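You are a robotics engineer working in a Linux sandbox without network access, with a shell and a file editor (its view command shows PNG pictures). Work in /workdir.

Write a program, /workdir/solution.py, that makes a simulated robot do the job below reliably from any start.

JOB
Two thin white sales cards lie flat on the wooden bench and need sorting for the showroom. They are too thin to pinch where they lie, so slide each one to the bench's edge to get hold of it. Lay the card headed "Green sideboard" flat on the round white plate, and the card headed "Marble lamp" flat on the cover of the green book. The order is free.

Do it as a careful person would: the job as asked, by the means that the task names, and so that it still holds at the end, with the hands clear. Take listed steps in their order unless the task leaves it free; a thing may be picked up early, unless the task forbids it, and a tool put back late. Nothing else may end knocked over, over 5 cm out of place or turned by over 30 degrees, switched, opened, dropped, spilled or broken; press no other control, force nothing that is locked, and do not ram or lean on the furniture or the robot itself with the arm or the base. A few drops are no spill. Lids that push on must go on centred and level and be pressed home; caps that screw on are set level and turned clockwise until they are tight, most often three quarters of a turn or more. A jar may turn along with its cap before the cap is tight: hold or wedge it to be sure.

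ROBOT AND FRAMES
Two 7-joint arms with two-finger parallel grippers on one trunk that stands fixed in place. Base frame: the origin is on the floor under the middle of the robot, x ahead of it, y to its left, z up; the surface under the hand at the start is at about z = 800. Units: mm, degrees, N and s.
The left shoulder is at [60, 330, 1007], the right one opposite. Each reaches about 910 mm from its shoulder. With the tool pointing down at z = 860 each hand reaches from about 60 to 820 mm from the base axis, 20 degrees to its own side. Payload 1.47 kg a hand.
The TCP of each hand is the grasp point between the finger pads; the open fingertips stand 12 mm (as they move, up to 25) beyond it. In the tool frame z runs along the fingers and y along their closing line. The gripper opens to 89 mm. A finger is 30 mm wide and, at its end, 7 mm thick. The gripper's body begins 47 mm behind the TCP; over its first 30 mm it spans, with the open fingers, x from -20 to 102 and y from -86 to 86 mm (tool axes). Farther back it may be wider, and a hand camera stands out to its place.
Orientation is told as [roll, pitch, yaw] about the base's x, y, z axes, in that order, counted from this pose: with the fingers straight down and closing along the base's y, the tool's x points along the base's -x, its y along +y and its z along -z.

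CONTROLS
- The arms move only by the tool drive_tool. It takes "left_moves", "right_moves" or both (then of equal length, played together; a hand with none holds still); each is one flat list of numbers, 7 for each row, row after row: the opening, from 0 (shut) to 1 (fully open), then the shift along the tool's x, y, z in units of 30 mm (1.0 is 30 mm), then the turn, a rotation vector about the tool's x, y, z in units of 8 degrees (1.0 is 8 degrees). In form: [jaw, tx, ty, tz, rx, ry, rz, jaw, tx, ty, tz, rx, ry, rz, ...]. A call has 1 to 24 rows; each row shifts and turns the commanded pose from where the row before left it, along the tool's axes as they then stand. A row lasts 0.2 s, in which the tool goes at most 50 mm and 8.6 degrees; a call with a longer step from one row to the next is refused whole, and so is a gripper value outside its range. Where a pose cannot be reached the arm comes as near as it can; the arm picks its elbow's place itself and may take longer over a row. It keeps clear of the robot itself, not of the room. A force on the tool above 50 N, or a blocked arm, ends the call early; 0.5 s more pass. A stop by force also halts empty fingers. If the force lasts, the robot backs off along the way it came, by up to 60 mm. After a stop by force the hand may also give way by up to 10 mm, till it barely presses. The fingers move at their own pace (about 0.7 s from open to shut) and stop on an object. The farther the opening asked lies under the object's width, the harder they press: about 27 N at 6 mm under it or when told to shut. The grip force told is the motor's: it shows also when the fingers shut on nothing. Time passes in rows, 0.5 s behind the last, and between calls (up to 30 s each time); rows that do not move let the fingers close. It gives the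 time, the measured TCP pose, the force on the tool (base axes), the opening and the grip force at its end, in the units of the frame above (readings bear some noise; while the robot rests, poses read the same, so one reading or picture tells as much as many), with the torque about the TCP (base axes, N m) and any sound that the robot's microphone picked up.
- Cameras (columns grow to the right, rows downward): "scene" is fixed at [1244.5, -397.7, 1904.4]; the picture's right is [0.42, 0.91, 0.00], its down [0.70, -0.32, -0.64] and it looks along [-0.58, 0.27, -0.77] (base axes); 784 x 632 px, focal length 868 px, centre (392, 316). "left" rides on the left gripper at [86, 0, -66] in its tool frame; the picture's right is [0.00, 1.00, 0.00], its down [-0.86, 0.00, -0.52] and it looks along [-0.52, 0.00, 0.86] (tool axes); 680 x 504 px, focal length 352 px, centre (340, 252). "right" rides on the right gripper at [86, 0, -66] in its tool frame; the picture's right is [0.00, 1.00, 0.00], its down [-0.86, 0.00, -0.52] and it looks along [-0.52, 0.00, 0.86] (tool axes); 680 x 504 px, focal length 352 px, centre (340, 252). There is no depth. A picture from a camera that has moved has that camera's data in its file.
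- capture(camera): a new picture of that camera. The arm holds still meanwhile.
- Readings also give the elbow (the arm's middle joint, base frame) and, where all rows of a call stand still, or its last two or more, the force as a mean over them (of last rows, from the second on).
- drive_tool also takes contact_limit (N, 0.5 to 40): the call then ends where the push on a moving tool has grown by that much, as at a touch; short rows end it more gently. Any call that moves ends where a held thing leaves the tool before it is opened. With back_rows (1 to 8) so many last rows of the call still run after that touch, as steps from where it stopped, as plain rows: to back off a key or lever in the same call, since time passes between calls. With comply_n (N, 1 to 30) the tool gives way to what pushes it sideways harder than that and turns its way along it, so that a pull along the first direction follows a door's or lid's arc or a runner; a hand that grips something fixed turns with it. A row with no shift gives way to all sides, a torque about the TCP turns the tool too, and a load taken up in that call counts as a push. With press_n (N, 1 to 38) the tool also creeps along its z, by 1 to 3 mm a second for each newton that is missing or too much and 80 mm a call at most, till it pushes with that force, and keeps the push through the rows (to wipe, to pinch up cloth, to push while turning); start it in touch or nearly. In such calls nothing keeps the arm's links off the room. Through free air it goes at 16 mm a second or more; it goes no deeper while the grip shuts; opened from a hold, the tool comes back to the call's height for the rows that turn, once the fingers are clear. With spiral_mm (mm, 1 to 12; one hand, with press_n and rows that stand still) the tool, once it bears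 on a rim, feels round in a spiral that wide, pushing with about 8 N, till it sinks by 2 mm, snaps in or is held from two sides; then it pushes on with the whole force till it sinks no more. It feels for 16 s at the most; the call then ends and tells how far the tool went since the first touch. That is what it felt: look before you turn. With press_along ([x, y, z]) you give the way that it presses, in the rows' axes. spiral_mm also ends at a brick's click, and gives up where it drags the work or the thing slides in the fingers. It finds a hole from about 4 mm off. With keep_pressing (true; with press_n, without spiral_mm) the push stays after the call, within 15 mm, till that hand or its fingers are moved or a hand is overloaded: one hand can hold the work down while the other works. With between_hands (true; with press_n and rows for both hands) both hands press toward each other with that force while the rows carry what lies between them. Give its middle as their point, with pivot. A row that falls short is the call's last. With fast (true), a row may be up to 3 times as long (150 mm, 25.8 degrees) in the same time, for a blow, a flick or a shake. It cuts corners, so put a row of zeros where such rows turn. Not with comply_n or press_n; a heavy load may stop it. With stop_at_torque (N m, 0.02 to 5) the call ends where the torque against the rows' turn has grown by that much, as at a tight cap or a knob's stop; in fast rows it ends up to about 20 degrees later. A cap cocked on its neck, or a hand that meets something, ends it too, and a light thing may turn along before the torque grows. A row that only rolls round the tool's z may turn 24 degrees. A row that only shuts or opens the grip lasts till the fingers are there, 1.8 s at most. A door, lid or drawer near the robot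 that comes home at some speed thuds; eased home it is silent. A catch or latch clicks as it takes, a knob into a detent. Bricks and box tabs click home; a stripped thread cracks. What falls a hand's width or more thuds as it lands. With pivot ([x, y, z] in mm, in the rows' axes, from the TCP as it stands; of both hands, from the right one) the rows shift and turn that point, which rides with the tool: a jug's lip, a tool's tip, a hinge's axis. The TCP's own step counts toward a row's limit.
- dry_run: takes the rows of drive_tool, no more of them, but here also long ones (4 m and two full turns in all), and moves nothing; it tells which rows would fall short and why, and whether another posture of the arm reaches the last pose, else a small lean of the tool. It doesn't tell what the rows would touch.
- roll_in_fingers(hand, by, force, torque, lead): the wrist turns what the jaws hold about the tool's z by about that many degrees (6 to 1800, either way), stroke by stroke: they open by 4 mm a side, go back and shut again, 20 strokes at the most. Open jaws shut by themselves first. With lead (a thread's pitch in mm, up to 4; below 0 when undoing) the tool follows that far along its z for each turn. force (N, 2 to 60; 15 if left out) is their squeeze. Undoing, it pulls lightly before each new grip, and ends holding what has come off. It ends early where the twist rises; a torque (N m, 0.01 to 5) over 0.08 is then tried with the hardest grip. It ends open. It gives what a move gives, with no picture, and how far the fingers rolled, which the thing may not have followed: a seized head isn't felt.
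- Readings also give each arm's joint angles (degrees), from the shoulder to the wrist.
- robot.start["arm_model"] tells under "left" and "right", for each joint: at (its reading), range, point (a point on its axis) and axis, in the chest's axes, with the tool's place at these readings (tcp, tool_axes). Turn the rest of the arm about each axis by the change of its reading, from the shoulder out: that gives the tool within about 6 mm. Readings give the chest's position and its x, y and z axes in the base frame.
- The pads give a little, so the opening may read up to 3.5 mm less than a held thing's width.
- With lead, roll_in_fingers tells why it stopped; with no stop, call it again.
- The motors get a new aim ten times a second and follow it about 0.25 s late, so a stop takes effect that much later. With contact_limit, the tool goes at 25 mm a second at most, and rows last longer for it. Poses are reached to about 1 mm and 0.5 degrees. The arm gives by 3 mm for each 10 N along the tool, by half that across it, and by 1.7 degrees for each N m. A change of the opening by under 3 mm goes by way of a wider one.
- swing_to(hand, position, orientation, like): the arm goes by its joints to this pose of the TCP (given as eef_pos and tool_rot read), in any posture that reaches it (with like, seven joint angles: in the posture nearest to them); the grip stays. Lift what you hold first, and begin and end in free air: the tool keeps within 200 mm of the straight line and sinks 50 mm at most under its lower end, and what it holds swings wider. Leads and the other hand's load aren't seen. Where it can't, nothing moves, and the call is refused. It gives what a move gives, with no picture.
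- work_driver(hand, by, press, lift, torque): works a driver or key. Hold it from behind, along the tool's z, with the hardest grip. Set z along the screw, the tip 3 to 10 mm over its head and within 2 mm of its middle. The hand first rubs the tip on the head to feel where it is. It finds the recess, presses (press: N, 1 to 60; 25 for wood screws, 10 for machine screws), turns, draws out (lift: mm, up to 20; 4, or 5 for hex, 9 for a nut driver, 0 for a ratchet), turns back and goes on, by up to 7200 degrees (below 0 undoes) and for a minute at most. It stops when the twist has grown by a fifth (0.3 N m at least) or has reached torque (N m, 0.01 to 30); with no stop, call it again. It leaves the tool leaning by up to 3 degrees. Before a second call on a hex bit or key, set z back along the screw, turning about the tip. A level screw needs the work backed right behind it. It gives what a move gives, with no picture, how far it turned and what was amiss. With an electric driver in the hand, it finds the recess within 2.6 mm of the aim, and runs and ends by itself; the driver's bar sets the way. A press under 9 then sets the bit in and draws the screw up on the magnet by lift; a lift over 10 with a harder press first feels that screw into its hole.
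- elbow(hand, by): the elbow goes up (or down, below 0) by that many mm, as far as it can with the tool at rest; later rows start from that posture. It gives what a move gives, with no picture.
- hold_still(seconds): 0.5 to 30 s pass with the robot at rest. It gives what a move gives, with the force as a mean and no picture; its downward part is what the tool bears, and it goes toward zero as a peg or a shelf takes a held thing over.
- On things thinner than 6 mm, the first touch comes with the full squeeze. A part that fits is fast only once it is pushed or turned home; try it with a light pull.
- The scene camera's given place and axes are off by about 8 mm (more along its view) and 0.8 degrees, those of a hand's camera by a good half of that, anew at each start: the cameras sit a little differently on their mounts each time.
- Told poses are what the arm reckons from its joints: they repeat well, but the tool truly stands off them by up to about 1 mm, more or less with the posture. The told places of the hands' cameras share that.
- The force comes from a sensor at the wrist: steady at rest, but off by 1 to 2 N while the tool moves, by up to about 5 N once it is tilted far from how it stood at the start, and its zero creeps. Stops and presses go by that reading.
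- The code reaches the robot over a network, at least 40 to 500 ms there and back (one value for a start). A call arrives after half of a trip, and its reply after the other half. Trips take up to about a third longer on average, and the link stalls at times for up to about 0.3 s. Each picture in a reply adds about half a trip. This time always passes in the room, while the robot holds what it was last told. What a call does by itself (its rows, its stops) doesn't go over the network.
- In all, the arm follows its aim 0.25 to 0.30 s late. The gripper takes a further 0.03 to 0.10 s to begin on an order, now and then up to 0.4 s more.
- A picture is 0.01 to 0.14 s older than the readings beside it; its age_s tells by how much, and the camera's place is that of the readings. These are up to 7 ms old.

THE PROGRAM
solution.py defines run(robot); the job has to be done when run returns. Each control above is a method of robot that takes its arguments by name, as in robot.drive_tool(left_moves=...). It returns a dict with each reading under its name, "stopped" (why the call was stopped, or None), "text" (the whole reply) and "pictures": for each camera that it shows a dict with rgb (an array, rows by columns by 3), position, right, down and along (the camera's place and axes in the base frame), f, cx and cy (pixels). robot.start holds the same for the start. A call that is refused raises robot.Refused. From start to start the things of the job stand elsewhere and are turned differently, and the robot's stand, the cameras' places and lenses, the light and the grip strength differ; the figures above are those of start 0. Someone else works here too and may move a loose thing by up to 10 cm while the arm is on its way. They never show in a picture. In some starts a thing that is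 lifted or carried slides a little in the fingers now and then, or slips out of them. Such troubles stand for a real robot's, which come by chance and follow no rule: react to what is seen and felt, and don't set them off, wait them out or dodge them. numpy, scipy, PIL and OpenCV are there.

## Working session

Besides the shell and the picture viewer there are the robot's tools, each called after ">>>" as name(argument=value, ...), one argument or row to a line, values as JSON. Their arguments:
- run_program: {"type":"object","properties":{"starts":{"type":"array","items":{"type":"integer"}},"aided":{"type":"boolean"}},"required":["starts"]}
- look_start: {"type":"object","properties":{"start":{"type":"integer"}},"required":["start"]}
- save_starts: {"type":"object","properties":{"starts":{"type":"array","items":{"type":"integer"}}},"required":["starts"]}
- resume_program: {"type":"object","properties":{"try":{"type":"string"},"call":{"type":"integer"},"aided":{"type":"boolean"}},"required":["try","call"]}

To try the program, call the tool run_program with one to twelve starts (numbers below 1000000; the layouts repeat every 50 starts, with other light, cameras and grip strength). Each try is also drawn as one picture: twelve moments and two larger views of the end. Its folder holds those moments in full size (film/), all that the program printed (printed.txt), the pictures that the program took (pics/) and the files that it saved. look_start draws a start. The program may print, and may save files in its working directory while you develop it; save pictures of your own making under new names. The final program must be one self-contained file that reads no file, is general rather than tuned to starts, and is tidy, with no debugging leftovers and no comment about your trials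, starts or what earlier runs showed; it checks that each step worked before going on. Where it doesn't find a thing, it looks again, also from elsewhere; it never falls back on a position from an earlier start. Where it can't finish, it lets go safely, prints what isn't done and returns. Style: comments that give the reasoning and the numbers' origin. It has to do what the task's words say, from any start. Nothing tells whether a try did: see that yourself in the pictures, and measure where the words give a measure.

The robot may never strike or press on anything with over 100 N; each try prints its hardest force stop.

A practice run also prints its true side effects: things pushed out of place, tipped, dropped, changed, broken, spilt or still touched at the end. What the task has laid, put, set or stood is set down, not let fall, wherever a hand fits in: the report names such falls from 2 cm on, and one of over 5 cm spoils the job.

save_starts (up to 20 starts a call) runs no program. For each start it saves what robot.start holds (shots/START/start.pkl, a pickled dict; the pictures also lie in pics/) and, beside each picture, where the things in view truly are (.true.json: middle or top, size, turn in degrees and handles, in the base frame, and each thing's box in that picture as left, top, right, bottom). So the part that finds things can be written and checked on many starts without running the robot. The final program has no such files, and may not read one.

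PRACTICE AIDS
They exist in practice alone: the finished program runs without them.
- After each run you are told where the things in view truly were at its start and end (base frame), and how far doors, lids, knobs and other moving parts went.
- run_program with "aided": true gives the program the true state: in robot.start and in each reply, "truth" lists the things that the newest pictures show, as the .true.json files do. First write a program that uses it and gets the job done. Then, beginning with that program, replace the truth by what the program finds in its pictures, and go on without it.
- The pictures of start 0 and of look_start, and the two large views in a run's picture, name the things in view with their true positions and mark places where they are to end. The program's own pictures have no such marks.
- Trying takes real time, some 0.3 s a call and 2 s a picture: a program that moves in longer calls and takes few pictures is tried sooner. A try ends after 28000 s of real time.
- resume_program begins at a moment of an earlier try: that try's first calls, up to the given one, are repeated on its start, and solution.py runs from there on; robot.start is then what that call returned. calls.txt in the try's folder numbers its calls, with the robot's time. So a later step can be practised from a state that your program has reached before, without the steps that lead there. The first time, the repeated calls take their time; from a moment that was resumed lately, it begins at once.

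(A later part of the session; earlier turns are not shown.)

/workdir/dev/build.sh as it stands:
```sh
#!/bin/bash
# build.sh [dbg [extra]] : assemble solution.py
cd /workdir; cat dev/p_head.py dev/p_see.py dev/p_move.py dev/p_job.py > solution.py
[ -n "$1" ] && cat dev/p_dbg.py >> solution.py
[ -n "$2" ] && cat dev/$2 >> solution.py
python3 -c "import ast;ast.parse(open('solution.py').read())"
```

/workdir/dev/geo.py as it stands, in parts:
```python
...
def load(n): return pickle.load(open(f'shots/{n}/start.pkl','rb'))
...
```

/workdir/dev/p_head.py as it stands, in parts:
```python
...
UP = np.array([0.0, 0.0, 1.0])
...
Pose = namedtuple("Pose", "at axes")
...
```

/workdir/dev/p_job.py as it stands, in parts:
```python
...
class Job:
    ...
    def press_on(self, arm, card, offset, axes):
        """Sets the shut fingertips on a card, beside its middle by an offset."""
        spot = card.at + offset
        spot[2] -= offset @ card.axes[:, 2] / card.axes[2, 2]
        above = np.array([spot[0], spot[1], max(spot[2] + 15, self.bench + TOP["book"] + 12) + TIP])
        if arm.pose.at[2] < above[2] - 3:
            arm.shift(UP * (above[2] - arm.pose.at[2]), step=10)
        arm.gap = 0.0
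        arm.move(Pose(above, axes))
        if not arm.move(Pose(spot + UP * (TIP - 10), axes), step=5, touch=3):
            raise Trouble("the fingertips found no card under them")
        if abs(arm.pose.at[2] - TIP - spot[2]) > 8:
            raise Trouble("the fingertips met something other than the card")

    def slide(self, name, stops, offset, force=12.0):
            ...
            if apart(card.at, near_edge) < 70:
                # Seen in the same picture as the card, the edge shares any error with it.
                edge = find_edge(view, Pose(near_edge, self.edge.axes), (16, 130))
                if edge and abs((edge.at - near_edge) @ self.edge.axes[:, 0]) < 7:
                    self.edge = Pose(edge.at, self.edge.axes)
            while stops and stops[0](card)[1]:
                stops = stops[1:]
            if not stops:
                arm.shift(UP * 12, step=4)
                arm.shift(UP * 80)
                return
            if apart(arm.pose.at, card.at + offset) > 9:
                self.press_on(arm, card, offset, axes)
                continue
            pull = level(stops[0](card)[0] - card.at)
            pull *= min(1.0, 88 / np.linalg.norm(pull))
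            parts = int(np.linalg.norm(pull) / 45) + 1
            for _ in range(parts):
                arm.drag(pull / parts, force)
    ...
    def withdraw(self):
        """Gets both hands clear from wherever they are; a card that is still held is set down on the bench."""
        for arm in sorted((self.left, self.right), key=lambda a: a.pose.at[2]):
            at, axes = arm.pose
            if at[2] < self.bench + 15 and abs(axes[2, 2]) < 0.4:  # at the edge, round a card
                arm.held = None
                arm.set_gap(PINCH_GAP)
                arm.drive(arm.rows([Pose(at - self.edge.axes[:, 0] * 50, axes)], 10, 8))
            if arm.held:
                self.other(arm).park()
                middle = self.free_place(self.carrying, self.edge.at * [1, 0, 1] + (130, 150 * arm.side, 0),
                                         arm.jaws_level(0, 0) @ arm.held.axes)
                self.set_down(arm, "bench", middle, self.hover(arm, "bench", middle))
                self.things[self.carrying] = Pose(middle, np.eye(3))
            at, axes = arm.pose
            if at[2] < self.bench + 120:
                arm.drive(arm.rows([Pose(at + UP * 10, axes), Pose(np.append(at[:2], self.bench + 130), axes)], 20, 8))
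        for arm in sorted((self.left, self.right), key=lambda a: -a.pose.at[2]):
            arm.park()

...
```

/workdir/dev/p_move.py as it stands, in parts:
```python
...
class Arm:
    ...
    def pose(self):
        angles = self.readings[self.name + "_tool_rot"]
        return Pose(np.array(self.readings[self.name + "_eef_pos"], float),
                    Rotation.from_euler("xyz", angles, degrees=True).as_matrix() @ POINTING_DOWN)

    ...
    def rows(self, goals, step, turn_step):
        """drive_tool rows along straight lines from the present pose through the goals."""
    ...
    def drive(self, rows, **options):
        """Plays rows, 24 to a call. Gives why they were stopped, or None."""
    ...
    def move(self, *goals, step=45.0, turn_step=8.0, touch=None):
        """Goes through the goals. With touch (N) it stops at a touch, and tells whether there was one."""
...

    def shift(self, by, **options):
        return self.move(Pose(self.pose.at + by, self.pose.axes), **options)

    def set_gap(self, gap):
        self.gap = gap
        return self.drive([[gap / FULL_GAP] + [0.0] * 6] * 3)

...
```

View /workdir/runs/010_start1/film.png

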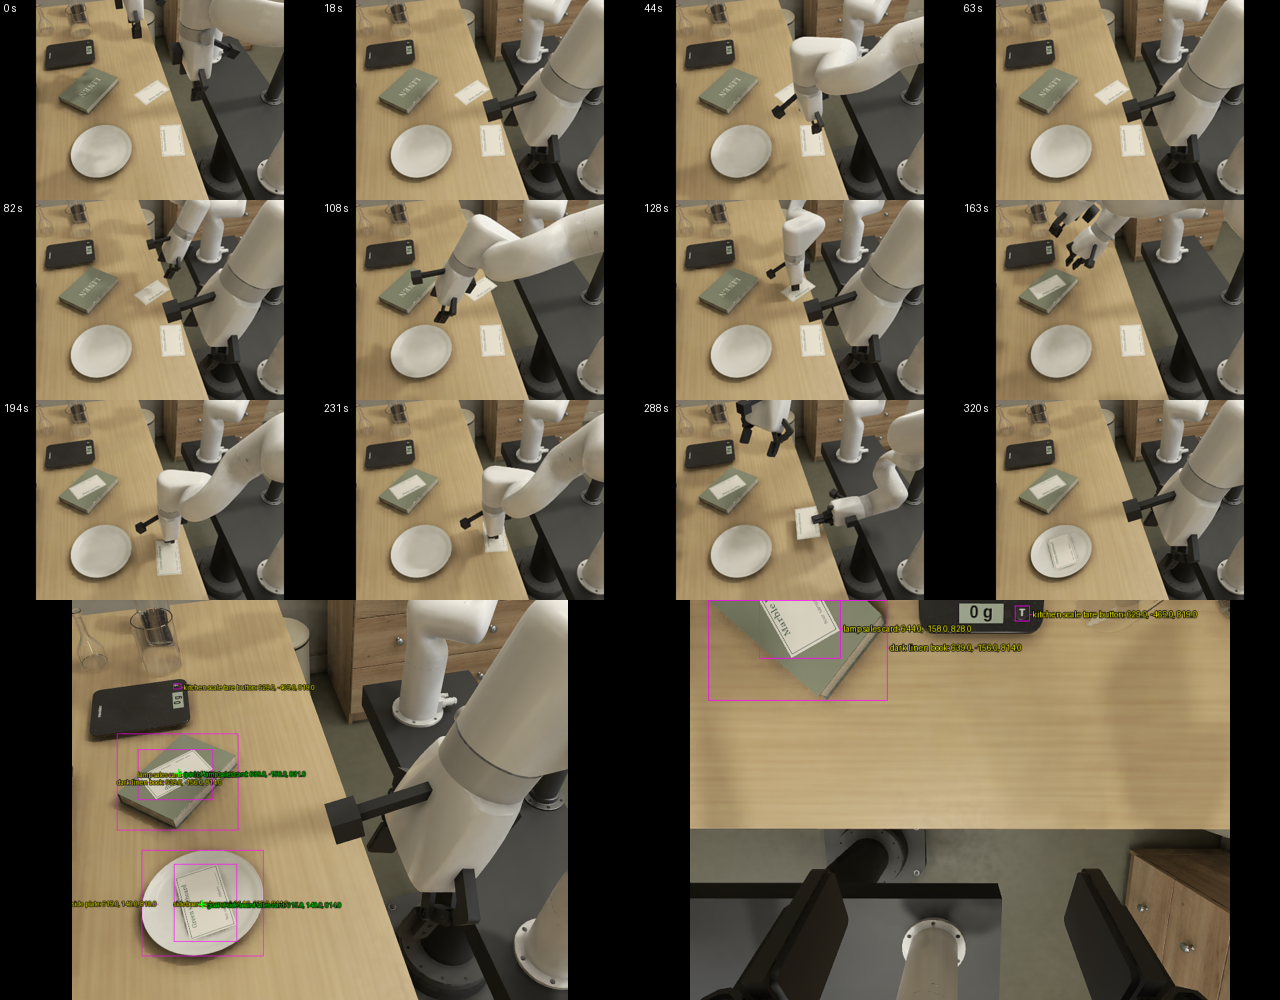

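```bash
cd /workdir && python3 - <<'E'
p='dev/p_move.py'; s=open(p).read()
s=s.replace('''    def set_gap(self, gap):''','''    def lift(self, height):
        """Rises from whatever it touches. After a press the arm springs some mm, so the end is not checked."""
        at, axes = self.pose
        self.drive(self.rows([Pose(at + UP * 12, axes)], 4, 8)
                   + self.rows([Pose(at + UP * max(height - 12, 0), axes)], 30, 8))

    def set_gap(self, gap):''')
open(p,'w').write(s)
p='dev/p_job.py'; s=open(p).read()
s=s.replace("""            arm.shift(UP * (above[2] - arm.pose.at[2]), step=10)
""","""            arm.lift(above[2] - arm.pose.at[2])
""")
s=s.replace("""                arm.shift(UP * 12, step=4)
                arm.shift(UP * 80)
""","""                arm.lift(95)
""")
s=s.replace("""                arm.drive(arm.rows([Pose(at + UP * 10, axes), Pose(np.append(at[:2], self.bench + 130), axes)], 20, 8))
""","""                arm.lift(self.bench + 130 - at[2])
""")
open(p,'w').write(s)
import re
p='dev/p_move.py'; s=open(p).read()
s=s.replace('''    def shift(self, by, **options):
        return self.move(Pose(self.pose.at + by, self.pose.axes), **options)

''','')
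open(p,'w').write(s)
E
grep -n "\.shift(" dev/p_*.py; dev/build.sh dbg && echo ok
python3 -c "
import pickle;s=pickle.load(open('shots/0/start.pkl','rb'));print(s['arm_model']['left']['range'])"
```

```text
ok
[[-175.0, 175.0], [-116.0, 118.0], [-175.0, 175.0], [-3.0, 181.0], [-175.0, 175.0], [-95.0, 178.0], [-175.0, 175.0]]
```

>>> run_program(
  starts=[9,0,19,2],
  aided=true,
)

```text
start 9: the program ran to its end; ended at 333 s after 173 calls; force stops 0; side effects: none; picture: runs/011_start9/film.png
truly, at the start (base frame, mm): sideboard sales card middle [333.0, 215.0, 800.0], turned 108.0 degrees; side plate middle [559.0, 288.0, 810.0], turned -95.0 degrees; lamp sales card middle [407.0, -122.0, 800.0], turned -91.0 degrees; dark linen book middle [618.0, -38.0, 814.0], turned -77.0 degrees; right cabinet door middle [806.0, -165.0, 1000.0], turned to 0.0 degrees (shut 0.0, open 100.0); left cabinet door middle [806.0, 65.0, 1000.0], turned to 0.0 degrees (shut 0.0, open 100.0)
truly, at the end (base frame, mm): sideboard sales card middle [553.0, 285.0, 809.0], turned 135.0 degrees; side plate middle [555.0, 285.0, 810.0], turned -95.0 degrees; lamp sales card middle [623.0, -39.0, 828.0], turned -83.0 degrees; dark linen book middle [618.0, -38.0, 814.0], turned -77.0 degrees; kitchen scale tare button middle [579.0, -515.0, 819.0], slid to -0.0 (shut 0.0, open 2.0); kitchen scale middle [665.0, -460.0, 809.0], turned -90.0 degrees
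truly, parts that move: right cabinet door turns from 0 (shut) to 100 (open) degrees: 0 at the start, 0 to 0 on the way, 0 at the end; left cabinet door turns from 0 (shut) to 100 (open) degrees: 0 at the start, 0 to 0 on the way, 0 at the end; ink pad lid turns from 0 (shut) to 175 (open) degrees: -0 at the start, -0 to -0 on the way, -0 at the end; kitchen scale tare button slides from 0 (shut) to 2 (open) mm: -0 at the start, -0 to -0 on the way, -0 at the end
, 40, 157, -84, 102, 94] 
    [151] t=290.1 drive r [289.7, -105.4, 857.3] F=[-2.2, 0.1, -1.0] w=0.4 q=[47, 7, 43, 165, -89, 86, 80] 
> check_hold Marble lamp right 
= check_hold held [ 0.   0.  36.5] Marbl [ 325.8 -105.5  851.6] err [-3.2  0.5 -0.4] yerr -0.5 tilt 9.0/9
    [154] t=293.6 drive l [501.7, 40.0, 1156.0] F=[0.0, 0.5, 0.6] w=88.9 q=[65, -18, -27, 118, -14, 43, 10] 
> hover right book 
    [156] t=297.9 drive r [588.4, -38.8, 874.5] F=[-2.4, 0.2, -0.6] w=0.4 q=[18, 19, 16, 125, -134, 37, 58] 
= hover yaw 8
> check_hold Marble lamp right 
= check_hold held [-2.5 -0.  36.2] Marbl [621.  -36.7 858.8] err [-4.  -0.7 -0.2] yerr -0.6 tilt 25.7/25
> set_down right book  7.72669041723405
    [158] t=301.2 drive r [586.9, -42.0, 870.1] F=[-2.2, 0.3, -0.5] w=0.4 q=[18, 19, 16, 126, -134, 37, 57] 
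    [159] t=302.6 drive r [586.7, -40.0, 862.6] F=[-2.1, 0.1, -0.6] w=0.4 q=[18, 20, 16, 125, -135, 38, 58] 
    [160] t=304.3 drive r [586.5, -40.2, 862.2] F=[-2.2, 0.0, -0.3] w=22.0 q=[18, 20, 16, 125, -135, 38, 58] 
    [161] t=308.1 drive r [557.5, -44.9, 860.5] F=[-1.9, 0.4, -0.6] w=22.0 q=[17, 16, 13, 124, -100, 18, 24] 
    [162] t=310.2 drive r [537.9, -48.1, 940.8] F=[-1.8, 0.1, -0.3] w=22.0 q=[15, 3, 15, 131, -74, 16, -1] 
= set_down book [614.6 -39.3 822. ] err [-3.4 -1.3 -6. ] yerr -0.2 tilt 0.0/0
> withdraw
    [163] t=312.8 drive l [389.1, 380.8, 1150.3] F=[-0.2, 1.1, 0.1] w=88.9 q=[39, -52, -27, 128, -27, 81, 17] 
    [164] t=316.4 drive r [389.6, -379.5, 1150.3] F=[-0.6, 0.2, -0.2] w=88.9 q=[8, -44, -12, 129, -8, 74, 0] 
    [165] t=318.2 swing r [390.2, -380.2, 1150.1] F=[-0.8, -0.2, -0.1] w=88.9 q=[41, -52, -28, 127, -28, 82, 19] 
> survey
    [167] t=320.6 drive l [470.1, 285.5, 1018.7] F=[0.3, 0.5, 0.1] w=88.9 q=[41, -38, -30, 148, -37, 41, 35] 
    [169] t=324.6 drive l [389.1, 380.0, 1149.5] F=[0.3, 0.6, -0.3] w=88.9 q=[38, -52, -27, 128, -27, 80, 17] 
    [171] t=328.0 drive r [497.3, -41.0, 1019.8] F=[-1.4, 0.1, -0.5] w=88.9 q=[48, -6, -9, 124, -29, 42, 58] 
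= survey Green [551.2 284.8 809.8] err [-1.8 -0.2  0.8] yerr -0.7 tilt 2.0/3 | plate [553.1 285.1 819.5] err [-1.9  0.1 -0.5] | Marbl [622.3 -37.3 826.7] err [-0.7  1.7 -1.3] yerr 0.3 tilt 1.0/0 | book [618.6 -36.4 821.8] err [ 0.6  1.6 -6.2] yerr 0.5 tilt 0.0/0 | edge [274.1 -98.6 799.5] -0.4
> withdraw
    [173] t=332.8 drive r [389.7, -381.4, 1147.8] F=[-1.1, 0.4, -0.1] w=88.9 q=[40, -52, -28, 128, -28, 81, 18] 
"Green sideboard" lies on the plate.
"Marble lamp" lies on the book.

start 0: the program ran to its end; ended at 274 s after 148 calls; force stops 0; side effects: none; picture: runs/011_start0/film.png
truly, at the start (base frame, mm): sideboard sales card middle [428.0, 55.0, 800.0], turned -106.0 degrees; side plate middle [746.0, 170.0, 810.0], turned -20.0 degrees; lamp sales card middle [438.0, -356.0, 800.0], turned -169.0 degrees; dark linen book middle [651.0, -112.0, 814.0], turned 68.0 degrees; kitchen scale tare button middle [679.0, -415.0, 819.0], slid to -0.0 (shut 0.0, open 2.0)
truly, at the end (base frame, mm): sideboard sales card middle [742.0, 167.0, 811.0], turned -82.0 degrees; side plate middle [743.0, 169.0, 810.0], turned -20.0 degrees; lamp sales card middle [656.0, -114.0, 828.0], turned 157.0 degrees; dark linen book middle [651.0, -112.0, 814.0], turned 68.0 degrees; kitchen scale tare button middle [679.0, -415.0, 819.0], slid to -0.0 (shut 0.0, open 2.0)
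truly, parts that move: kitchen scale tare button slides from 0 (shut) to 2 (open) mm: -0 at the start, -0 to -0 on the way, -0 at the end; left cabinet door turns from 0 (shut) to 100 (open) degrees: 0 at the start, 0 to 0 on the way, 0 at the end; right cabinet door turns from 0 (shut) to 100 (open) degrees: 0 at the start, 0 to 0 on the way, 0 at the end; ink pad lid turns from 0 (shut) to 175 (open) degrees: -0 at the start, -0 to -0 on the way, -0 at the end
3, 94] 
    [126] t=234.4 drive r [390.4, -122.1, 858.1] F=[-0.4, 0.6, -0.5] w=0.4 q=[98, 7, -34, 164, -114, 73, 82] 
> check_hold Marble lamp right 
= check_hold held [-0.1  0.  65.4] Marbl [ 455.  -122.3  847.9] err [-0.   0.7 -0.1] yerr -0.2 tilt 9.0/9
    [129] t=237.8 drive l [539.2, -28.0, 1155.6] F=[-0.9, -0.9, -0.1] w=88.8 q=[71, -3, -33, 104, -3, 42, 2] 
> hover right book 
    [131] t=240.7 drive r [602.8, -80.0, 882.4] F=[-0.2, 1.2, -0.6] w=0.4 q=[74, 35, -35, 112, -76, 52, 47] 
= hover yaw -33
> check_hold Marble lamp right 
= check_hold held [ 0.1  0.  64.5] Marbl [ 654.5 -113.   862.2] err [0.5 1.  0.2] yerr -0.2 tilt 18.2/18
> set_down right book  -32.8179431181987
    [133] t=242.7 drive r [602.8, -80.3, 878.8] F=[-0.5, 0.9, -0.9] w=0.4 q=[74, 36, -35, 112, -76, 53, 48] 
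    [134] t=243.9 drive r [603.9, -80.7, 870.7] F=[-0.7, 1.2, -0.9] w=0.4 q=[74, 37, -35, 112, -76, 52, 49] 
    [135] t=245.5 drive r [603.9, -80.7, 870.7] F=[-0.4, 1.2, -0.8] w=22.0 q=[74, 37, -35, 112, -76, 52, 49] 
    [136] t=249.6 drive r [578.4, -63.9, 861.1] F=[-0.1, 0.8, -0.3] w=22.0 q=[61, 26, -25, 113, -52, 41, 22] 
    [137] t=251.6 drive r [562.2, -54.7, 942.1] F=[-0.2, 1.0, -0.8] w=22.0 q=[62, 16, -23, 112, -49, 50, 16] 
= set_down book [ 651.8 -111.6  823.9] err [ 0.8  0.4 -4.1] yerr 0.4 tilt 0.0/0
> withdraw
    [138] t=252.6 drive l [530.5, -6.2, 1154.6] F=[-1.4, -0.6, 0.2] w=88.8 q=[70, -7, -32, 108, -7, 42, 6] 
    [139] t=254.6 swing l [389.6, 380.3, 1149.6] F=[-0.7, 0.1, -0.2] w=88.8 q=[41, -52, -28, 128, -28, 82, 19] 
    [140] t=257.5 drive r [389.3, -379.8, 1150.5] F=[0.1, 0.2, -0.5] w=88.8 q=[46, -54, -29, 127, -31, 84, 22] 
> survey
    [142] t=261.2 drive l [660.1, 166.9, 1020.9] F=[-0.9, -0.1, -0.1] w=88.8 q=[54, 11, -39, 109, -2, 33, 19] 
    [144] t=266.5 drive l [391.5, 379.4, 1150.0] F=[-0.7, -0.3, -0.1] w=88.8 q=[42, -52, -28, 127, -29, 82, 19] 
    [146] t=269.2 drive r [516.1, -76.3, 1021.4] F=[0.4, 0.6, 0.0] w=88.8 q=[58, -9, -23, 126, -31, 41, 54] 
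= survey Green [742.1 168.  810.8] err [ 0.1  1.  -0.2] yerr -0.1 tilt 2.0/1 | plate [742.7 169.3 820.1] err [-0.3  0.3  0.1] | Marbl [ 656.3 -114.5  830.3] err [ 0.3 -0.5  2.3] yerr -0.9 tilt 1.5/0 | book [ 652.9 -113.1  824.2] err [ 1.9 -1.1 -3.8] yerr 0.2 tilt 0.0/0 | edge [ 374.4 -169.4  800.1] -0.1
> withdraw
    [148] t=274.2 drive r [389.5, -379.8, 1149.9] F=[-0.2, 0.1, 0.0] w=88.8 q=[46, -55, -30, 127, -32, 84, 22] 
"Green sideboard" lies on the plate.
"Marble lamp" lies on the book.

start 19: the program ran to its end; ended at 372 s after 196 calls; force stops 0; side effects: none; picture: runs/011_start19/film.png
truly, at the start (base frame, mm): sideboard sales card middle [518.0, 350.0, 800.0], turned -21.0 degrees; side plate middle [712.0, 200.0, 810.0], turned -90.0 degrees; lamp sales card middle [428.0, 140.0, 800.0], turned 161.0 degrees; dark linen book middle [636.0, -80.0, 814.0], turned -98.0 degrees; left cabinet door middle [806.0, 165.0, 1000.0], turned to 0.0 degrees (shut 0.0, open 100.0); right cabinet door middle [806.0, -65.0, 1000.0], turned to 0.0 degrees (shut 0.0, open 100.0)
truly, at the end (base frame, mm): sideboard sales card middle [712.0, 198.0, 811.0], turned 4.0 degrees; side plate middle [712.0, 200.0, 810.0], turned -90.0 degrees; lamp sales card middle [637.0, -80.0, 828.0], turned 169.0 degrees; dark linen book middle [636.0, -80.0, 814.0], turned -98.0 degrees; kitchen scale tare button middle [579.0, -415.0, 819.0], slid to -0.0 (shut 0.0, open 2.0); glass candle holder middle [610.0, -540.0, 865.0], turned -90.0 degrees; kitchen scale middle [665.0, -360.0, 809.0], turned -90.0 degrees
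truly, parts that move: left cabinet door turns from 0 (shut) to 100 (open) degrees: 0 at the start, 0 to 0 on the way, 0 at the end; right cabinet door turns from 0 (shut) to 100 (open) degrees: 0 at the start, 0 to 0 on the way, 0 at the end; kitchen scale tare button slides from 0 (shut) to 2 (open) mm: -0 at the start, -0 to -0 on the way, -0 at the end; ink pad lid turns from 0 (shut) to 175 (open) degrees: -0 at the start, -0 to -0 on the way, -0 at the end
[0.6, -0.1, -0.2] w=88.9 q=[33, -50, -24, 128, -24, 79, 14] 
> survey
    [172] t=332.1 drive l [566.3, 170.4, 1020.8] F=[0.4, 0.5, 0.0] w=88.9 q=[41, -8, -21, 127, -23, 34, 36] 
    [174] t=335.8 drive l [388.6, 379.9, 1149.6] F=[0.4, -0.1, -0.4] w=88.9 q=[34, -50, -25, 128, -24, 79, 14] 
    [176] t=338.7 drive r [559.2, -87.3, 1019.0] F=[0.6, 1.5, 0.6] w=88.9 q=[58, -2, -28, 120, -25, 38, 47] 
= survey Green [711.9 196.4 811.8] err [-0.1 -1.6  0.8] yerr -0.2 tilt 3.5/3 | plate [711.7 197.8 819.6] err [-0.3 -2.2 -0.4] | Marbl [640.5 -85.6 829.9] err [ 0.5 -0.6  1.9] yerr 0.2 tilt 2.0/0 | book [636.8 -80.6 824.3] err [ 0.8 -0.6 -3.7] yerr -0.6 tilt 0.0/0 | edge [274.6  98.1 800.8] -0.5
> slide Marble lamp  
    [179] t=342.0 drive r [587.2, -84.8, 926.4] F=[0.4, 1.2, 0.5] w=88.9 q=[57, 13, -30, 118, -8, 30, 35] 
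    [181] t=345.8 drive r [640.1, -86.1, 868.9] F=[0.2, 0.0, 0.7] w=0.0 q=[28, 36, -7, 83, 5, 61, -60] 
    [182] t=347.7 drive r [640.3, -85.2, 853.3] F=[0.2, 0.0, 1.5] w=0.0 q=[28, 38, -7, 83, 5, 60, -60] stopped in row 6 (right hand): the force on the tool changed by as much as was asked; the commanded 
    [184] t=350.6 drive r [639.0, -79.6, 852.9] F=[0.7, -0.5, 8.2] w=0.0 q=[29, 38, -7, 84, 5, 59, -59] 
    [186] t=353.1 drive r [637.1, -79.9, 942.1] F=[0.1, -0.4, 0.3] w=0.0 q=[28, 33, -6, 75, 4, 72, -58] 
= slide Marbl [638.8 -80.5 827.4] err [ 1.8 -0.5 -0.6] yerr -0.1 tilt 0.4/0 edge [274.6  98.1 800.8]
> withdraw
    [187] t=356.1 drive r [391.1, -379.5, 1151.2] F=[0.1, 0.7, 0.6] w=88.9 q=[10, -44, -13, 129, -9, 74, 0] 
    [188] t=357.7 swing r [390.0, -380.0, 1149.9] F=[0.4, 0.8, 0.5] w=88.9 q=[41, -52, -28, 128, -28, 81, 19] 
> survey
    [190] t=360.4 drive l [631.5, 196.7, 1021.3] F=[0.4, 0.5, 0.2] w=88.9 q=[45, 3, -31, 116, -12, 33, 23] 
    [192] t=364.4 drive l [389.5, 380.9, 1147.6] F=[0.4, 0.0, -0.2] w=88.9 q=[34, -50, -25, 129, -24, 79, 14] 
    [194] t=367.3 drive r [556.9, -79.5, 1020.8] F=[0.4, 1.5, 1.0] w=88.9 q=[52, -2, -20, 120, -26, 38, 48] 
= survey Green [712.5 197.2 810.9] err [ 0.5 -0.8 -0.1] yerr -0.3 tilt 4.1/3 | plate [711.7 198.5 819.2] err [-0.3 -1.5 -0.8] | Marbl [638.1 -80.6 830.2] err [ 1.1 -0.6  2.2] yerr 0.1 tilt 1.9/0 | book [637.1 -80.7 824.4] err [ 1.1 -0.7 -3.6] yerr -0.6 tilt 0.0/0 | edge [274.6  98.1 800.8] -0.5
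> withdraw
    [196] t=371.4 drive r [389.9, -381.1, 1148.4] F=[0.3, 0.9, 0.3] w=88.9 q=[41, -53, -28, 128, -28, 81, 19] 
"Green sideboard" lies on the plate.
"Marble lamp" lies on the book.

start 2: the program ran to its end; ended at 328 s after 169 calls; force stops 0; side effects: none; picture: runs/011_start2/film.png
truly, at the start (base frame, mm): sideboard sales card middle [347.0, 320.0, 800.0], turned 57.0 degrees; side plate middle [611.0, 421.0, 810.0], turned 112.0 degrees; lamp sales card middle [420.0, -110.0, 800.0], turned -115.0 degrees; dark linen book middle [630.0, -34.0, 814.0], turned 175.0 degrees; right cabinet door middle [806.0, -65.0, 1000.0], turned to 0.0 degrees (shut 0.0, open 100.0); left cabinet door middle [806.0, 165.0, 1000.0], turned to 0.0 degrees (shut 0.0, open 100.0); kitchen scale middle [665.0, -360.0, 809.0], turned -90.0 degrees; rubber stamp middle [740.0, 605.0, 839.0], turned -90.0 degrees; waxing sponge middle [595.0, 740.0, 816.0]; kitchen scale tare button middle [579.0, -415.0, 819.0], slid to -0.0 (shut 0.0, open 2.0); ink pad lid middle [799.0, 460.0, 814.0], turned to -0.0 degrees (shut 0.0, open 175.0); ink pad middle [800.0, 460.0, 806.0], turned -90.0 degrees
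truly, at the end (base frame, mm): sideboard sales card middle [609.0, 419.0, 809.0], turned 104.0 degrees; side plate middle [611.0, 421.0, 810.0], turned 112.0 degrees; lamp sales card middle [628.0, -39.0, 828.0], turned -153.0 degrees; dark linen book middle [630.0, -34.0, 814.0], turned 175.0 degrees; kitchen scale tare button middle [579.0, -415.0, 819.0], slid to -0.0 (shut 0.0, open 2.0); glass candle holder middle [610.0, -540.0, 865.0], turned -90.0 degrees; kitchen scale middle [665.0, -360.0, 809.0], turned -90.0 degrees
truly, parts that move: right cabinet door turns from 0 (shut) to 100 (open) degrees: 0 at the start, 0 to 0 on the way, 0 at the end; left cabinet door turns from 0 (shut) to 100 (open) degrees: 0 at the start, 0 to 0 on the way, 0 at the end; kitchen scale tare button slides from 0 (shut) to 2 (open) mm: -0 at the start, -0 to -0 on the way, -0 at the end; ink pad lid turns from 0 (shut) to 175 (open) degrees: -0 at the start, -0 to -0 on the way, -0 at the end
heck_hold held [-1.1  0.  44.2] Green [334.9 121.9 850.7] err [-0.1 -0.1 -0.3] yerr -1.1 tilt 9.0/9
    [148] dry: right hand would fall short: row 2 (row 2: the arm is stretched; short by 9.0 mm and 0.0 degrees; no clear posture reaches the last pose from here; it does with the tool 
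    [150] t=283.4 drive r [499.3, 269.8, 1154.1] F=[0.0, 0.8, -0.6] w=88.7 q=[70, 26, -22, 73, 15, 40, -8] 
> hover left plate 
    [152] t=287.6 drive l [586.5, 396.3, 885.8] F=[1.9, 0.2, -0.4] w=0.3 q=[23, 10, -17, 136, -109, 46, 56] 
= hover yaw 44
> check_hold Green sideboard left 
= check_hold held [-1.3  0.  42.4] Green [613.3 424.2 868.5] err [-0.7 -0.8  0.5] yerr -1.0 tilt 24.1/24
> set_down left plate  44.378987550085085
    [154] t=289.8 drive l [587.8, 396.3, 880.6] F=[2.3, 0.2, -0.3] w=0.3 q=[32, 12, -27, 136, -108, 43, 56] 
    [155] t=291.8 drive l [587.3, 396.2, 857.0] F=[2.4, 0.1, -0.5] w=0.3 q=[32, 16, -26, 135, -110, 44, 62] 
    [156] t=293.5 drive l [587.3, 396.2, 857.4] F=[2.6, 0.1, 0.5] w=21.6 q=[32, 16, -26, 135, -110, 43, 61] 
    [157] t=298.5 drive l [557.0, 367.4, 842.6] F=[1.6, 0.9, -0.1] w=21.9 q=[-58, 19, 64, 137, -96, 46, 35] 
    [158] t=301.9 drive l [541.7, 352.2, 923.4] F=[1.4, 0.5, -0.6] w=21.9 q=[-70, 91, 109, 142, -120, 117, 12] 
= set_down plate [609.7 420.  820.5] err [-1.3 -1.   0.5]
> withdraw
    [159] t=306.6 drive r [391.4, -379.0, 1149.4] F=[0.0, 0.4, -1.0] w=88.7 q=[48, -55, -30, 127, -33, 84, 23] 
    [160] t=309.0 drive l [390.4, 380.6, 1150.1] F=[-0.1, 1.2, 0.4] w=88.7 q=[-70, 88, 156, 120, -66, 132, 56] 
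    [161] t=313.9 swing l [389.4, 379.2, 1149.3] F=[-0.2, 0.8, 0.2] w=88.7 q=[41, -52, -28, 128, -28, 82, 19] 
> survey
    [163] t=315.9 drive l [490.2, 381.4, 1020.7] F=[-0.4, 1.4, 0.3] w=88.7 q=[43, -41, -46, 144, -42, 42, 23] 
    [165] t=320.3 drive l [391.2, 380.8, 1149.6] F=[-0.2, 0.6, -0.1] w=88.7 q=[41, -52, -28, 127, -28, 81, 19] 
    [167] t=323.5 drive r [544.8, -38.7, 1019.0] F=[0.1, 0.9, -1.3] w=88.7 q=[61, 1, -25, 117, -26, 41, 53] 
= survey Green [609.2 418.5 807.9] err [ 0.2 -0.5 -1.1] yerr -0.2 tilt 1.9/3 | plate [610.8 420.  820. ] err [-0.2 -1.  -0. ] | Marbl [628.1 -38.7 829.1] err [0.1 0.3 1.1] yerr -0.9 tilt 1.9/0 | book [629.7 -34.1 823.8] err [-0.3 -0.1 -4.2] yerr -0.5 tilt 0.0/0 | edge [275.6 122.6 800.5] -0.6
> withdraw
    [169] t=327.9 drive r [391.2, -381.3, 1150.2] F=[0.0, 0.4, -0.9] w=88.7 q=[48, -55, -30, 127, -32, 84, 22] 
"Green sideboard" lies on the plate.
"Marble lamp" lies on the book.
```

```bash
cd /workdir; for n in 9 0 19 2; do echo "=== $n"; grep -E "^(Looking|= (calib|slide|check|set_down|hover)|> (slide|pinch))|dry:|stopped" runs/011_start$n/printed.txt | grep -v "changed by as much" | cut -c1-190; done
```

```text
=== 9
= calibrate [-0.8, 0.87, -2.68, 0.01, 0.54, -0.09] bench 801.2
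= calibrate [0.79, -1.46, 9.68, 0.42, -0.3, 0.09] bench 799.5
> slide Green sideboard  
= slide Green [281.4 121.7 799.9] err [-0.6 -0.3 -0.1] yerr -0.6 tilt 0.7/0 edge [270.  121.  799.5]
> pinch Green sideboard left
= check_hold held [-0.2  0.  36.6] Green [327.4 121.8 850.1] err [-0.6  0.8  1.1] yerr 0.7 tilt 9.4/10
= hover yaw 30
= check_hold held [-1.4  0.  35.7] Green [561.7 290.6 865.8] err [-1.3  0.6  0.8] yerr 0.3 tilt 27.2/27
= set_down plate [557.6 288.4 819.5] err [ 2.6  3.4 -0.5]
> slide Marble lamp  
= slide Marbl [ 284.6 -105.7  798.1] err [ 1.6  1.3 -1.9] yerr 0.5 tilt 0.7/0 edge [274.1 -98.6 799.5]
> pinch Marble lamp right
= check_hold held [ 0.   0.  36.5] Marbl [ 325.8 -105.5  851.6] err [-3.2  0.5 -0.4] yerr -0.5 tilt 9.0/9
= hover yaw 8
= check_hold held [-2.5 -0.  36.2] Marbl [621.  -36.7 858.8] err [-4.  -0.7 -0.2] yerr -0.6 tilt 25.7/25
= set_down book [614.6 -39.3 822. ] err [-3.4 -1.3 -6. ] yerr -0.2 tilt 0.0/0
=== 0
= calibrate [0.17, 0.78, -5.23, -0.13, -0.17, -0.03] bench 800.3
= calibrate [-1.69, 1.74, 4.03, -0.11, -0.05, 0.06] bench 800.1
> slide Green sideboard  
= slide Green [384.8 105.3 799. ] err [ 1.8 -0.7 -1. ] yerr -0.3 tilt 0.6/0 edge [374.  -25.  800.1]
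> pinch Green sideboard left
= check_hold held [-0.2 -0.  38.4] Green [430.  106.3 852.6] err [ 1.  -0.7  0.6] yerr -0.6 tilt 9.1/9
= hover yaw 22
= check_hold held [ 0.5 -0.  37.5] Green [750.9 171.3 865. ] err [ 0.9 -0.7  1. ] yerr -0.3 tilt 27.0/27
= set_down plate [746.6 169.6 820.1] err [3.6 0.6 0.1]
> slide Marble lamp  
= slide Marbl [ 411.  -122.7  799.2] err [ 2.   0.3 -0.8] yerr -0.4 tilt 0.6/0 edge [ 374.4 -169.4  800.1]
> pinch Marble lamp right
= check_hold held [-0.1  0.  65.4] Marbl [ 455.  -122.3  847.9] err [-0.   0.7 -0.1] yerr -0.2 tilt 9.0/9
= hover yaw -33
= check_hold held [ 0.1  0.  64.5] Marbl [ 654.5 -113.   862.2] err [0.5 1.  0.2] yerr -0.2 tilt 18.2/18
= set_down book [ 651.8 -111.6  823.9] err [ 0.8  0.4 -4.1] yerr 0.4 tilt 0.0/0
=== 19
= calibrate [-1.23, 3.32, -1.8, -0.46, 0.43, 0.03] bench 799.9
= calibrate [7.64, -1.7, -3.08, -0.08, -0.08, -0.05] bench 800.8
> slide Marble lamp  
= slide Marbl [311.1 -89.1 798.6] err [ 1.1 -2.1 -1.4] yerr -0.3 tilt 0.8/0 edge [275.  -96.1 800.8]
> pinch Marble lamp right
= check_hold held [ 0.9 -0.  65.9] Marbl [355.7 -87.7 848.5] err [-0.3  0.3  0.5] yerr -0.6 tilt 9.1/9
= hover yaw 3
= check_hold held [-0.8  0.  65. ] Marbl [640.7 -81.  864. ] err [-0.3 -1.   1. ] yerr 0.1 tilt 18.1/18
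= set_down book [637.6 -81.6 821.5] err [ 1.6 -1.6 -6.5] yerr -0.7 tilt 0.0/0
> slide Green sideboard  
= slide Green [315.3 105.8 799.4] err [ 1.3 -1.2 -0.6] yerr -0.1 tilt 0.7/0 edge [274.6  98.1 800.8]
> pinch Green sideboard left
= check_hold held [-0.  -0.  70.5] Green [359.6 106.1 847.1] err [ 0.6 -0.9 -0.9] yerr -0.0 tilt 9.4/10
= hover yaw 24
= check_hold held [-1.2 -0.  70.9] Green [716.4 200.1 867.7] err [ 0.4  0.1 -2.3] yerr 0.4 tilt 19.7/20
= set_down plate [712.  199.6 820.8] err [-0.  -0.4  0.8]
> slide Marble lamp  
= slide Marbl [638.8 -80.5 827.4] err [ 1.8 -0.5 -0.6] yerr -0.1 tilt 0.4/0 edge [274.6  98.1 800.8]
=== 2
    [8] dry: left hand would fall short: row 2 (row 2: joint 2, 4 at its end (1 is at the shoulder); short by 17.0 mm and 0.0 degrees; another posture of the arm reaches the last pose
    [9] dry: left hand would fall short: row 2 (row 2: joint 2, 4 at its end (1 is at the shoulder); short by 71.0 mm and 5.0 degrees; no clear posture reaches the last pose from here
= calibrate [-1.55, -1.38, -3.33, 0.02, 0.24, -0.01] bench 800.2
= calibrate [2.15, 3.17, -0.65, -0.21, -0.04, 0.05] bench 800.5
> slide Marble lamp  
= slide Marbl [ 278.4 -104.5  799. ] err [ 1.4  0.5 -1. ] yerr -0.5 tilt 0.4/0 edge [270.3 315.7 800.5]
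> pinch Marble lamp right
= check_hold held [-0.4  0.  33.1] Marbl [ 323.4 -105.5  853.1] err [ 0.4  0.5 -0.9] yerr -0.4 tilt 9.0/9
= hover yaw -44
= check_hold held [-0.5  0.  33.7] Marbl [633.5 -37.2 864.8] err [ 0.5  0.8 -1.2] yerr -0.9 tilt 23.1/23
= set_down book [630.4 -33.3 823.8] err [ 0.4  0.7 -4.2] yerr -0.4 tilt 0.0/0
> slide Green sideboard  
= slide Green [290.2 121.2 798.7] err [ 1.2 -1.8 -1.3] yerr -0.7 tilt 0.3/0 edge [275.6 122.6 800.5]
> pinch Green sideboard left
= check_hold held [-1.1  0.  44.2] Green [334.9 121.9 850.7] err [-0.1 -0.1 -0.3] yerr -1.1 tilt 9.0/9
    [148] dry: right hand would fall short: row 2 (row 2: the arm is stretched; short by 9.0 mm and 0.0 degrees; no clear posture reaches the last pose from here; it does with the tool 
= hover yaw 44
= check_hold held [-1.3  0.  42.4] Green [613.3 424.2 868.5] err [-0.7 -0.8  0.5] yerr -1.0 tilt 24.1/24
= set_down plate [609.7 420.  820.5] err [-1.3 -1.   0.5]
```

```bash
cd /workdir && sed -n '/> pinch Green/,/> survey/p' runs/011_start2/printed.txt | cut -c1-220; echo; sed -n '/> pinch Green/,/> survey/p' runs/011_start9/printed.txt | cut -c1-220
```

```text
> pinch Green sideboard left
    [138] t=263.4 drive l [198.3, 121.3, 864.9] F=[0.4, 1.0, -0.2] w=21.9 q=[79, 5, 37, 165, -65, 90, 82] 
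    [140] t=267.4 drive r [287.3, 27.4, 1026.7] F=[0.0, 0.6, -0.7] w=88.7 q=[73, -35, -16, 153, -20, 26, 14] 
    [141] t=268.9 drive l [199.0, 121.8, 805.0] F=[0.3, 0.7, -0.2] w=21.9 q=[80, 26, 31, 158, -72, 94, 96] 
    [143] t=273.4 drive l [246.9, 121.4, 804.5] F=[-0.4, 1.1, 0.1] w=21.9 q=[75, 24, 25, 161, -82, 92, 94] stopped in row 15 (left hand): the force on the tool changed by as much as was asked; the commanded 
    [144] t=274.5 drive l [244.5, 122.0, 807.1] F=[0.3, 1.1, 0.0] w=21.9 q=[75, 23, 26, 162, -82, 91, 94] 
    [145] t=276.4 drive l [245.1, 121.9, 809.9] F=[0.0, 1.2, 5.7] w=1.2 q=[76, 24, 26, 161, -82, 93, 94] 
    [146] t=279.4 drive l [291.2, 121.2, 857.6] F=[-0.1, 1.4, -0.1] w=0.3 q=[67, 3, 23, 168, -89, 82, 81] 
> check_hold Green sideboard left 
= check_hold held [-1.1  0.  44.2] Green [334.9 121.9 850.7] err [-0.1 -0.1 -0.3] yerr -1.1 tilt 9.0/9
    [148] dry: right hand would fall short: row 2 (row 2: the arm is stretched; short by 9.0 mm and 0.0 degrees; no clear posture reaches the last pose from here; it does with the tool 
    [150] t=283.4 drive r [499.3, 269.8, 1154.1] F=[0.0, 0.8, -0.6] w=88.7 q=[70, 26, -22, 73, 15, 40, -8] 
> hover left plate 
    [152] t=287.6 drive l [586.5, 396.3, 885.8] F=[1.9, 0.2, -0.4] w=0.3 q=[23, 10, -17, 136, -109, 46, 56] 
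= hover yaw 44
> check_hold Green sideboard left 
= check_hold held [-1.3  0.  42.4] Green [613.3 424.2 868.5] err [-0.7 -0.8  0.5] yerr -1.0 tilt 24.1/24
> set_down left plate  44.378987550085085
    [154] t=289.8 drive l [587.8, 396.3, 880.6] F=[2.3, 0.2, -0.3] w=0.3 q=[32, 12, -27, 136, -108, 43, 56] 
    [155] t=291.8 drive l [587.3, 396.2, 857.0] F=[2.4, 0.1, -0.5] w=0.3 q=[32, 16, -26, 135, -110, 44, 62] 
    [156] t=293.5 drive l [587.3, 396.2, 857.4] F=[2.6, 0.1, 0.5] w=21.6 q=[32, 16, -26, 135, -110, 43, 61] 
    [157] t=298.5 drive l [557.0, 367.4, 842.6] F=[1.6, 0.9, -0.1] w=21.9 q=[-58, 19, 64, 137, -96, 46, 35] 
    [158] t=301.9 drive l [541.7, 352.2, 923.4] F=[1.4, 0.5, -0.6] w=21.9 q=[-70, 91, 109, 142, -120, 117, 12] 
= set_down plate [609.7 420.  820.5] err [-1.3 -1.   0.5]
> withdraw
    [159] t=306.6 drive r [391.4, -379.0, 1149.4] F=[0.0, 0.4, -1.0] w=88.7 q=[48, -55, -30, 127, -33, 84, 23] 
    [160] t=309.0 drive l [390.4, 380.6, 1150.1] F=[-0.1, 1.2, 0.4] w=88.7 q=[-70, 88, 156, 120, -66, 132, 56] 
    [161] t=313.9 swing l [389.4, 379.2, 1149.3] F=[-0.2, 0.8, 0.2] w=88.7 q=[41, -52, -28, 128, -28, 82, 19] 
> survey

> pinch Green sideboard left
    [95] t=177.4 drive l [200.7, 122.5, 863.6] F=[0.1, 0.6, 0.6] w=22.0 q=[57, 10, 57, 164, -67, 94, 84] 
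    [97] t=181.5 drive r [283.3, 27.5, 1026.9] F=[-0.9, 0.4, -0.4] w=88.9 q=[88, -39, -29, 152, -37, 31, 27] 
    [98] t=183.1 drive l [200.6, 122.2, 804.0] F=[0.5, 0.4, 0.5] w=22.0 q=[66, 32, 43, 158, -75, 102, 97] 
    [100] t=187.7 drive l [247.1, 121.8, 803.6] F=[-0.3, 0.2, 0.8] w=22.0 q=[60, 28, 38, 161, -85, 98, 95] stopped in row 14 (left hand): the force on the tool changed by as much as was asked; the commanded 
    [101] t=188.9 drive l [245.4, 122.1, 805.9] F=[0.6, 0.5, 0.5] w=22.0 q=[60, 28, 38, 161, -84, 98, 95] 
    [102] t=190.7 drive l [245.8, 121.8, 809.0] F=[0.8, 0.5, 7.4] w=1.1 q=[61, 28, 38, 161, -84, 100, 96] 
    [103] t=193.0 drive l [291.3, 121.7, 856.1] F=[0.7, 0.6, 0.1] w=0.4 q=[50, 4, 40, 168, -90, 83, 80] 
> check_hold Green sideboard left 
= check_hold held [-0.2  0.  36.6] Green [327.4 121.8 850.1] err [-0.6  0.8  1.1] yerr 0.7 tilt 9.4/10
    [106] t=197.3 drive r [467.8, 178.1, 1154.9] F=[-0.7, 0.2, -0.3] w=88.9 q=[96, 12, -51, 91, 15, 45, -9] 
> hover left plate 
    [108] t=200.7 drive l [534.9, 273.5, 882.1] F=[0.6, 0.4, 0.0] w=0.4 q=[16, 2, 5, 146, -108, 47, 55] 
= hover yaw 30
> check_hold Green sideboard left 
= check_hold held [-1.4  0.  35.7] Green [561.7 290.6 865.8] err [-1.3  0.6  0.8] yerr 0.3 tilt 27.2/27
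> set_down left plate  30.07548167815306
    [110] t=202.7 drive l [536.3, 274.9, 877.5] F=[0.0, 0.5, 0.0] w=0.4 q=[16, 2, 5, 146, -108, 47, 55] 
    [111] t=204.6 drive l [536.0, 273.9, 854.4] F=[-1.1, 1.0, 3.2] w=0.4 q=[16, 7, 6, 145, -110, 48, 60] 
    [112] t=206.4 drive l [537.1, 274.6, 853.7] F=[1.2, 0.6, 1.9] w=21.6 q=[16, 7, 5, 145, -111, 48, 59] 
    [113] t=209.9 drive l [502.6, 254.6, 841.5] F=[0.4, 0.5, 0.3] w=22.0 q=[14, 1, 4, 146, -91, 31, 39] 
    [114] t=212.1 drive l [485.7, 245.6, 923.0] F=[0.0, 0.5, 0.5] w=22.0 q=[16, -15, 5, 150, -68, 34, 16] 
= set_down plate [557.6 288.4 819.5] err [ 2.6  3.4 -0.5]
> withdraw
    [115] t=216.4 drive r [389.6, -378.6, 1149.6] F=[-0.9, 0.2, 0.2] w=88.9 q=[60, -61, -33, 126, -41, 92, 31] 
    [116] t=218.8 swing r [390.3, -380.8, 1149.7] F=[-1.0, -0.1, 0.0] w=88.9 q=[41, -52, -28, 127, -28, 82, 19] 
    [117] t=221.6 drive l [388.8, 378.7, 1149.5] F=[-0.2, 0.8, -0.2] w=88.9 q=[17, -46, -16, 129, -13, 75, 5] 
    [118] t=223.2 swing l [389.8, 380.1, 1149.9] F=[-0.4, 0.8, -0.1] w=88.9 q=[41, -52, -28, 128, -28, 82, 19] 
> survey
```

View /workdir/runs/011_start2/film.png

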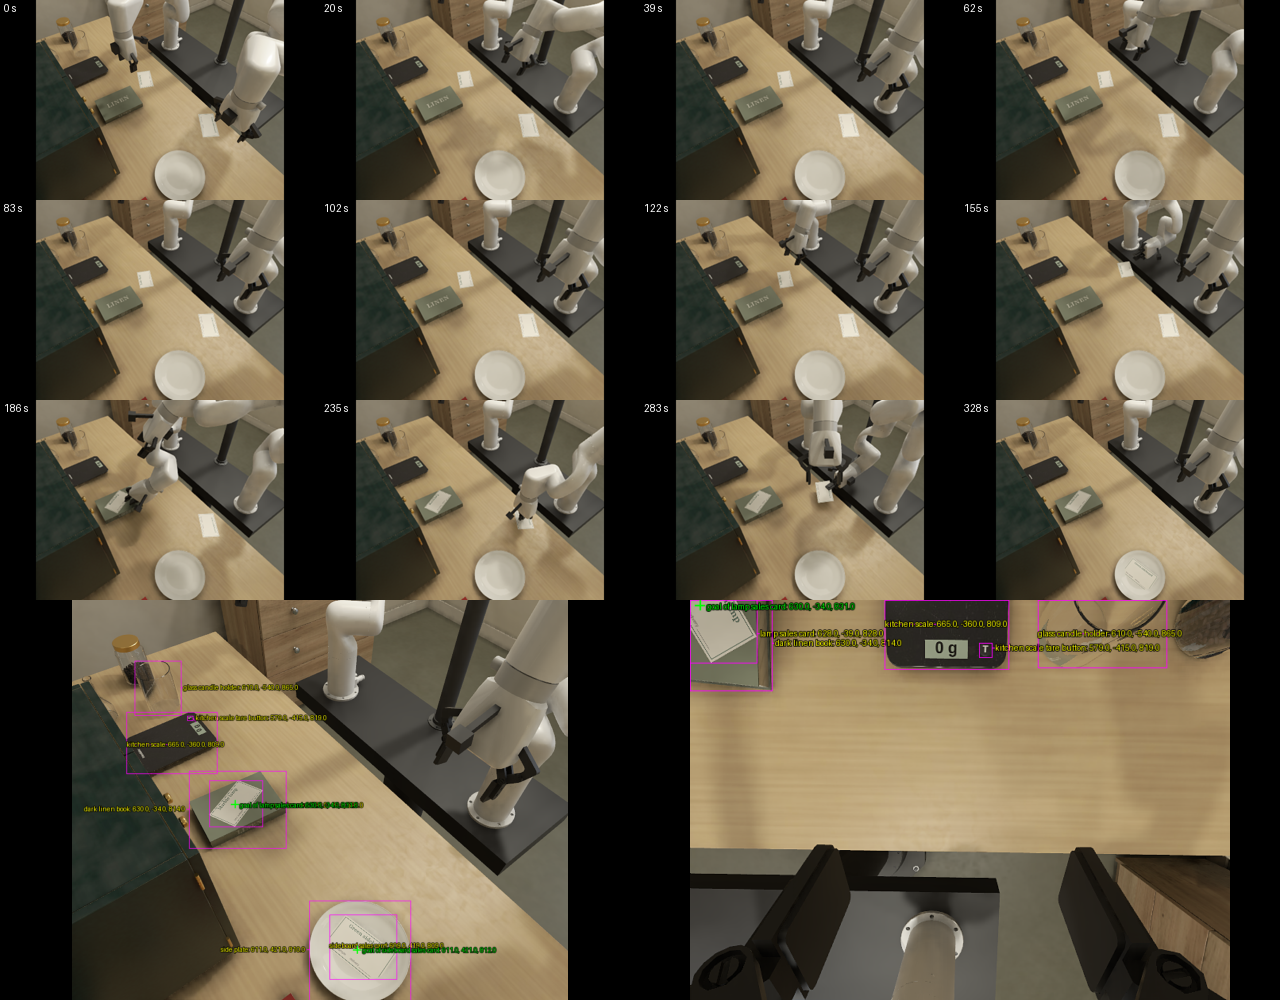

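```bash
cd /workdir && ls runs/011_start2/pics | head -80 | tr '\n' ' '; sed -n '/> slide Marble/,/> pinch/p' runs/011_start2/printed.txt | cut -c1-200; cat runs/011_start2/pics/$(ls runs/011_start2/pics | grep json | sed -n 8p) | head -c 900; ls runs/011_start2
```

```text
000_left.json 000_left.png 000_right.json 000_right.png 000_scene.json 000_scene.png 009_left.json 009_left.png 015_left.json 015_left.png 020_right.json 020_right.png 025_left.json 025_left.png 030_right.json 030_right.png 035_left.json 035_left.png 040_right.json 040_right.png 045_left.json 045_left.png 049_left.json 049_left.png 053_left.json 053_left.png 056_left.json 056_left.png 060_left.json 060_left.png 065_right.json 065_right.png 069_right.json 069_right.png 072_right.json 072_right.png 077_left.json 077_left.png 082_right.json 082_right.png 087_left.json 087_left.png 092_right.json 092_right.png 096_right.json 096_right.png 099_right.json 099_right.png 103_right.json 103_right.png 107_right.json 107_right.png 114_left.json 114_left.png 120_left.json 120_left.png 126_left.json 126_left.png 140_left.json 140_left.png 145_right.json 145_right.png 150_left.json 150_left.png 153_left.json 153_left.png 156_left.json 156_left.png 160_left.json 160_left.png 164_left.json 164_left.png 166_left.json 166_left.png 173_right.json 173_right.png 178_right.json 178_right.png 185_right.json 185_right.png > slide Marble lamp  
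    [76] t=121.9 drive r [366.4, -110.5, 925.7] F=[0.1, 0.6, -0.4] w=88.7 q=[72, -30, -30, 153, -46, 44, 74] 
    [78] t=124.3 drive r [432.6, -110.9, 865.5] F=[0.0, 0.1, 0.0] w=0.0 q=[87, 3, -56, 133, 3, 46, 28] 
    [79] t=127.3 drive r [431.2, -110.4, 824.6] F=[-0.2, 0.1, 1.0] w=0.0 q=[83, 10, -52, 136, 12, 39, 21] stopped in row 11 (right hand): the force on the tool changed by as much as was asked; the com
    [81] t=133.3 drive r [390.8, -107.4, 824.2] F=[-0.7, -0.2, 12.9] w=0.0 q=[87, 1, -53, 143, 1, 36, 33] 
    [82] t=138.5 drive r [346.6, -105.1, 824.3] F=[-2.6, -0.6, 15.6] w=0.0 q=[86, -8, -49, 150, -10, 36, 46] 
    [84] t=143.5 drive r [315.9, -104.4, 824.4] F=[-2.6, 1.4, 12.8] w=0.0 q=[83, -13, -44, 154, -15, 36, 53] 
    [85] t=147.9 drive r [286.6, -104.7, 824.4] F=[-1.3, -0.6, 15.4] w=0.0 q=[81, -18, -39, 158, -18, 37, 58] 
    [87] t=150.5 drive r [285.0, -107.7, 913.0] F=[0.0, 0.2, 0.1] w=0.0 q=[78, -32, -32, 151, -19, 58, 61] 
= slide Marbl [ 278.4 -104.5  799. ] err [ 1.4  0.5 -1. ] yerr -0.5 tilt 0.4/0 edge [270.3 315.7 800.5]
> pinch Marble lamp right
{"position": [619.3, -129.9, 1141.2], "right": [-0.0007, -1.0, -0.0014], "down": [-0.9998, 0.0007, 0.0192], "along": [-0.0192, 0.0014, -0.9998], "f": 352.1, "cx": 340.0, "cy": 252.0, "age_s": 0.05}calls.txt
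film
film.png
log.pkl
pics
printed.txt
solution.py
```

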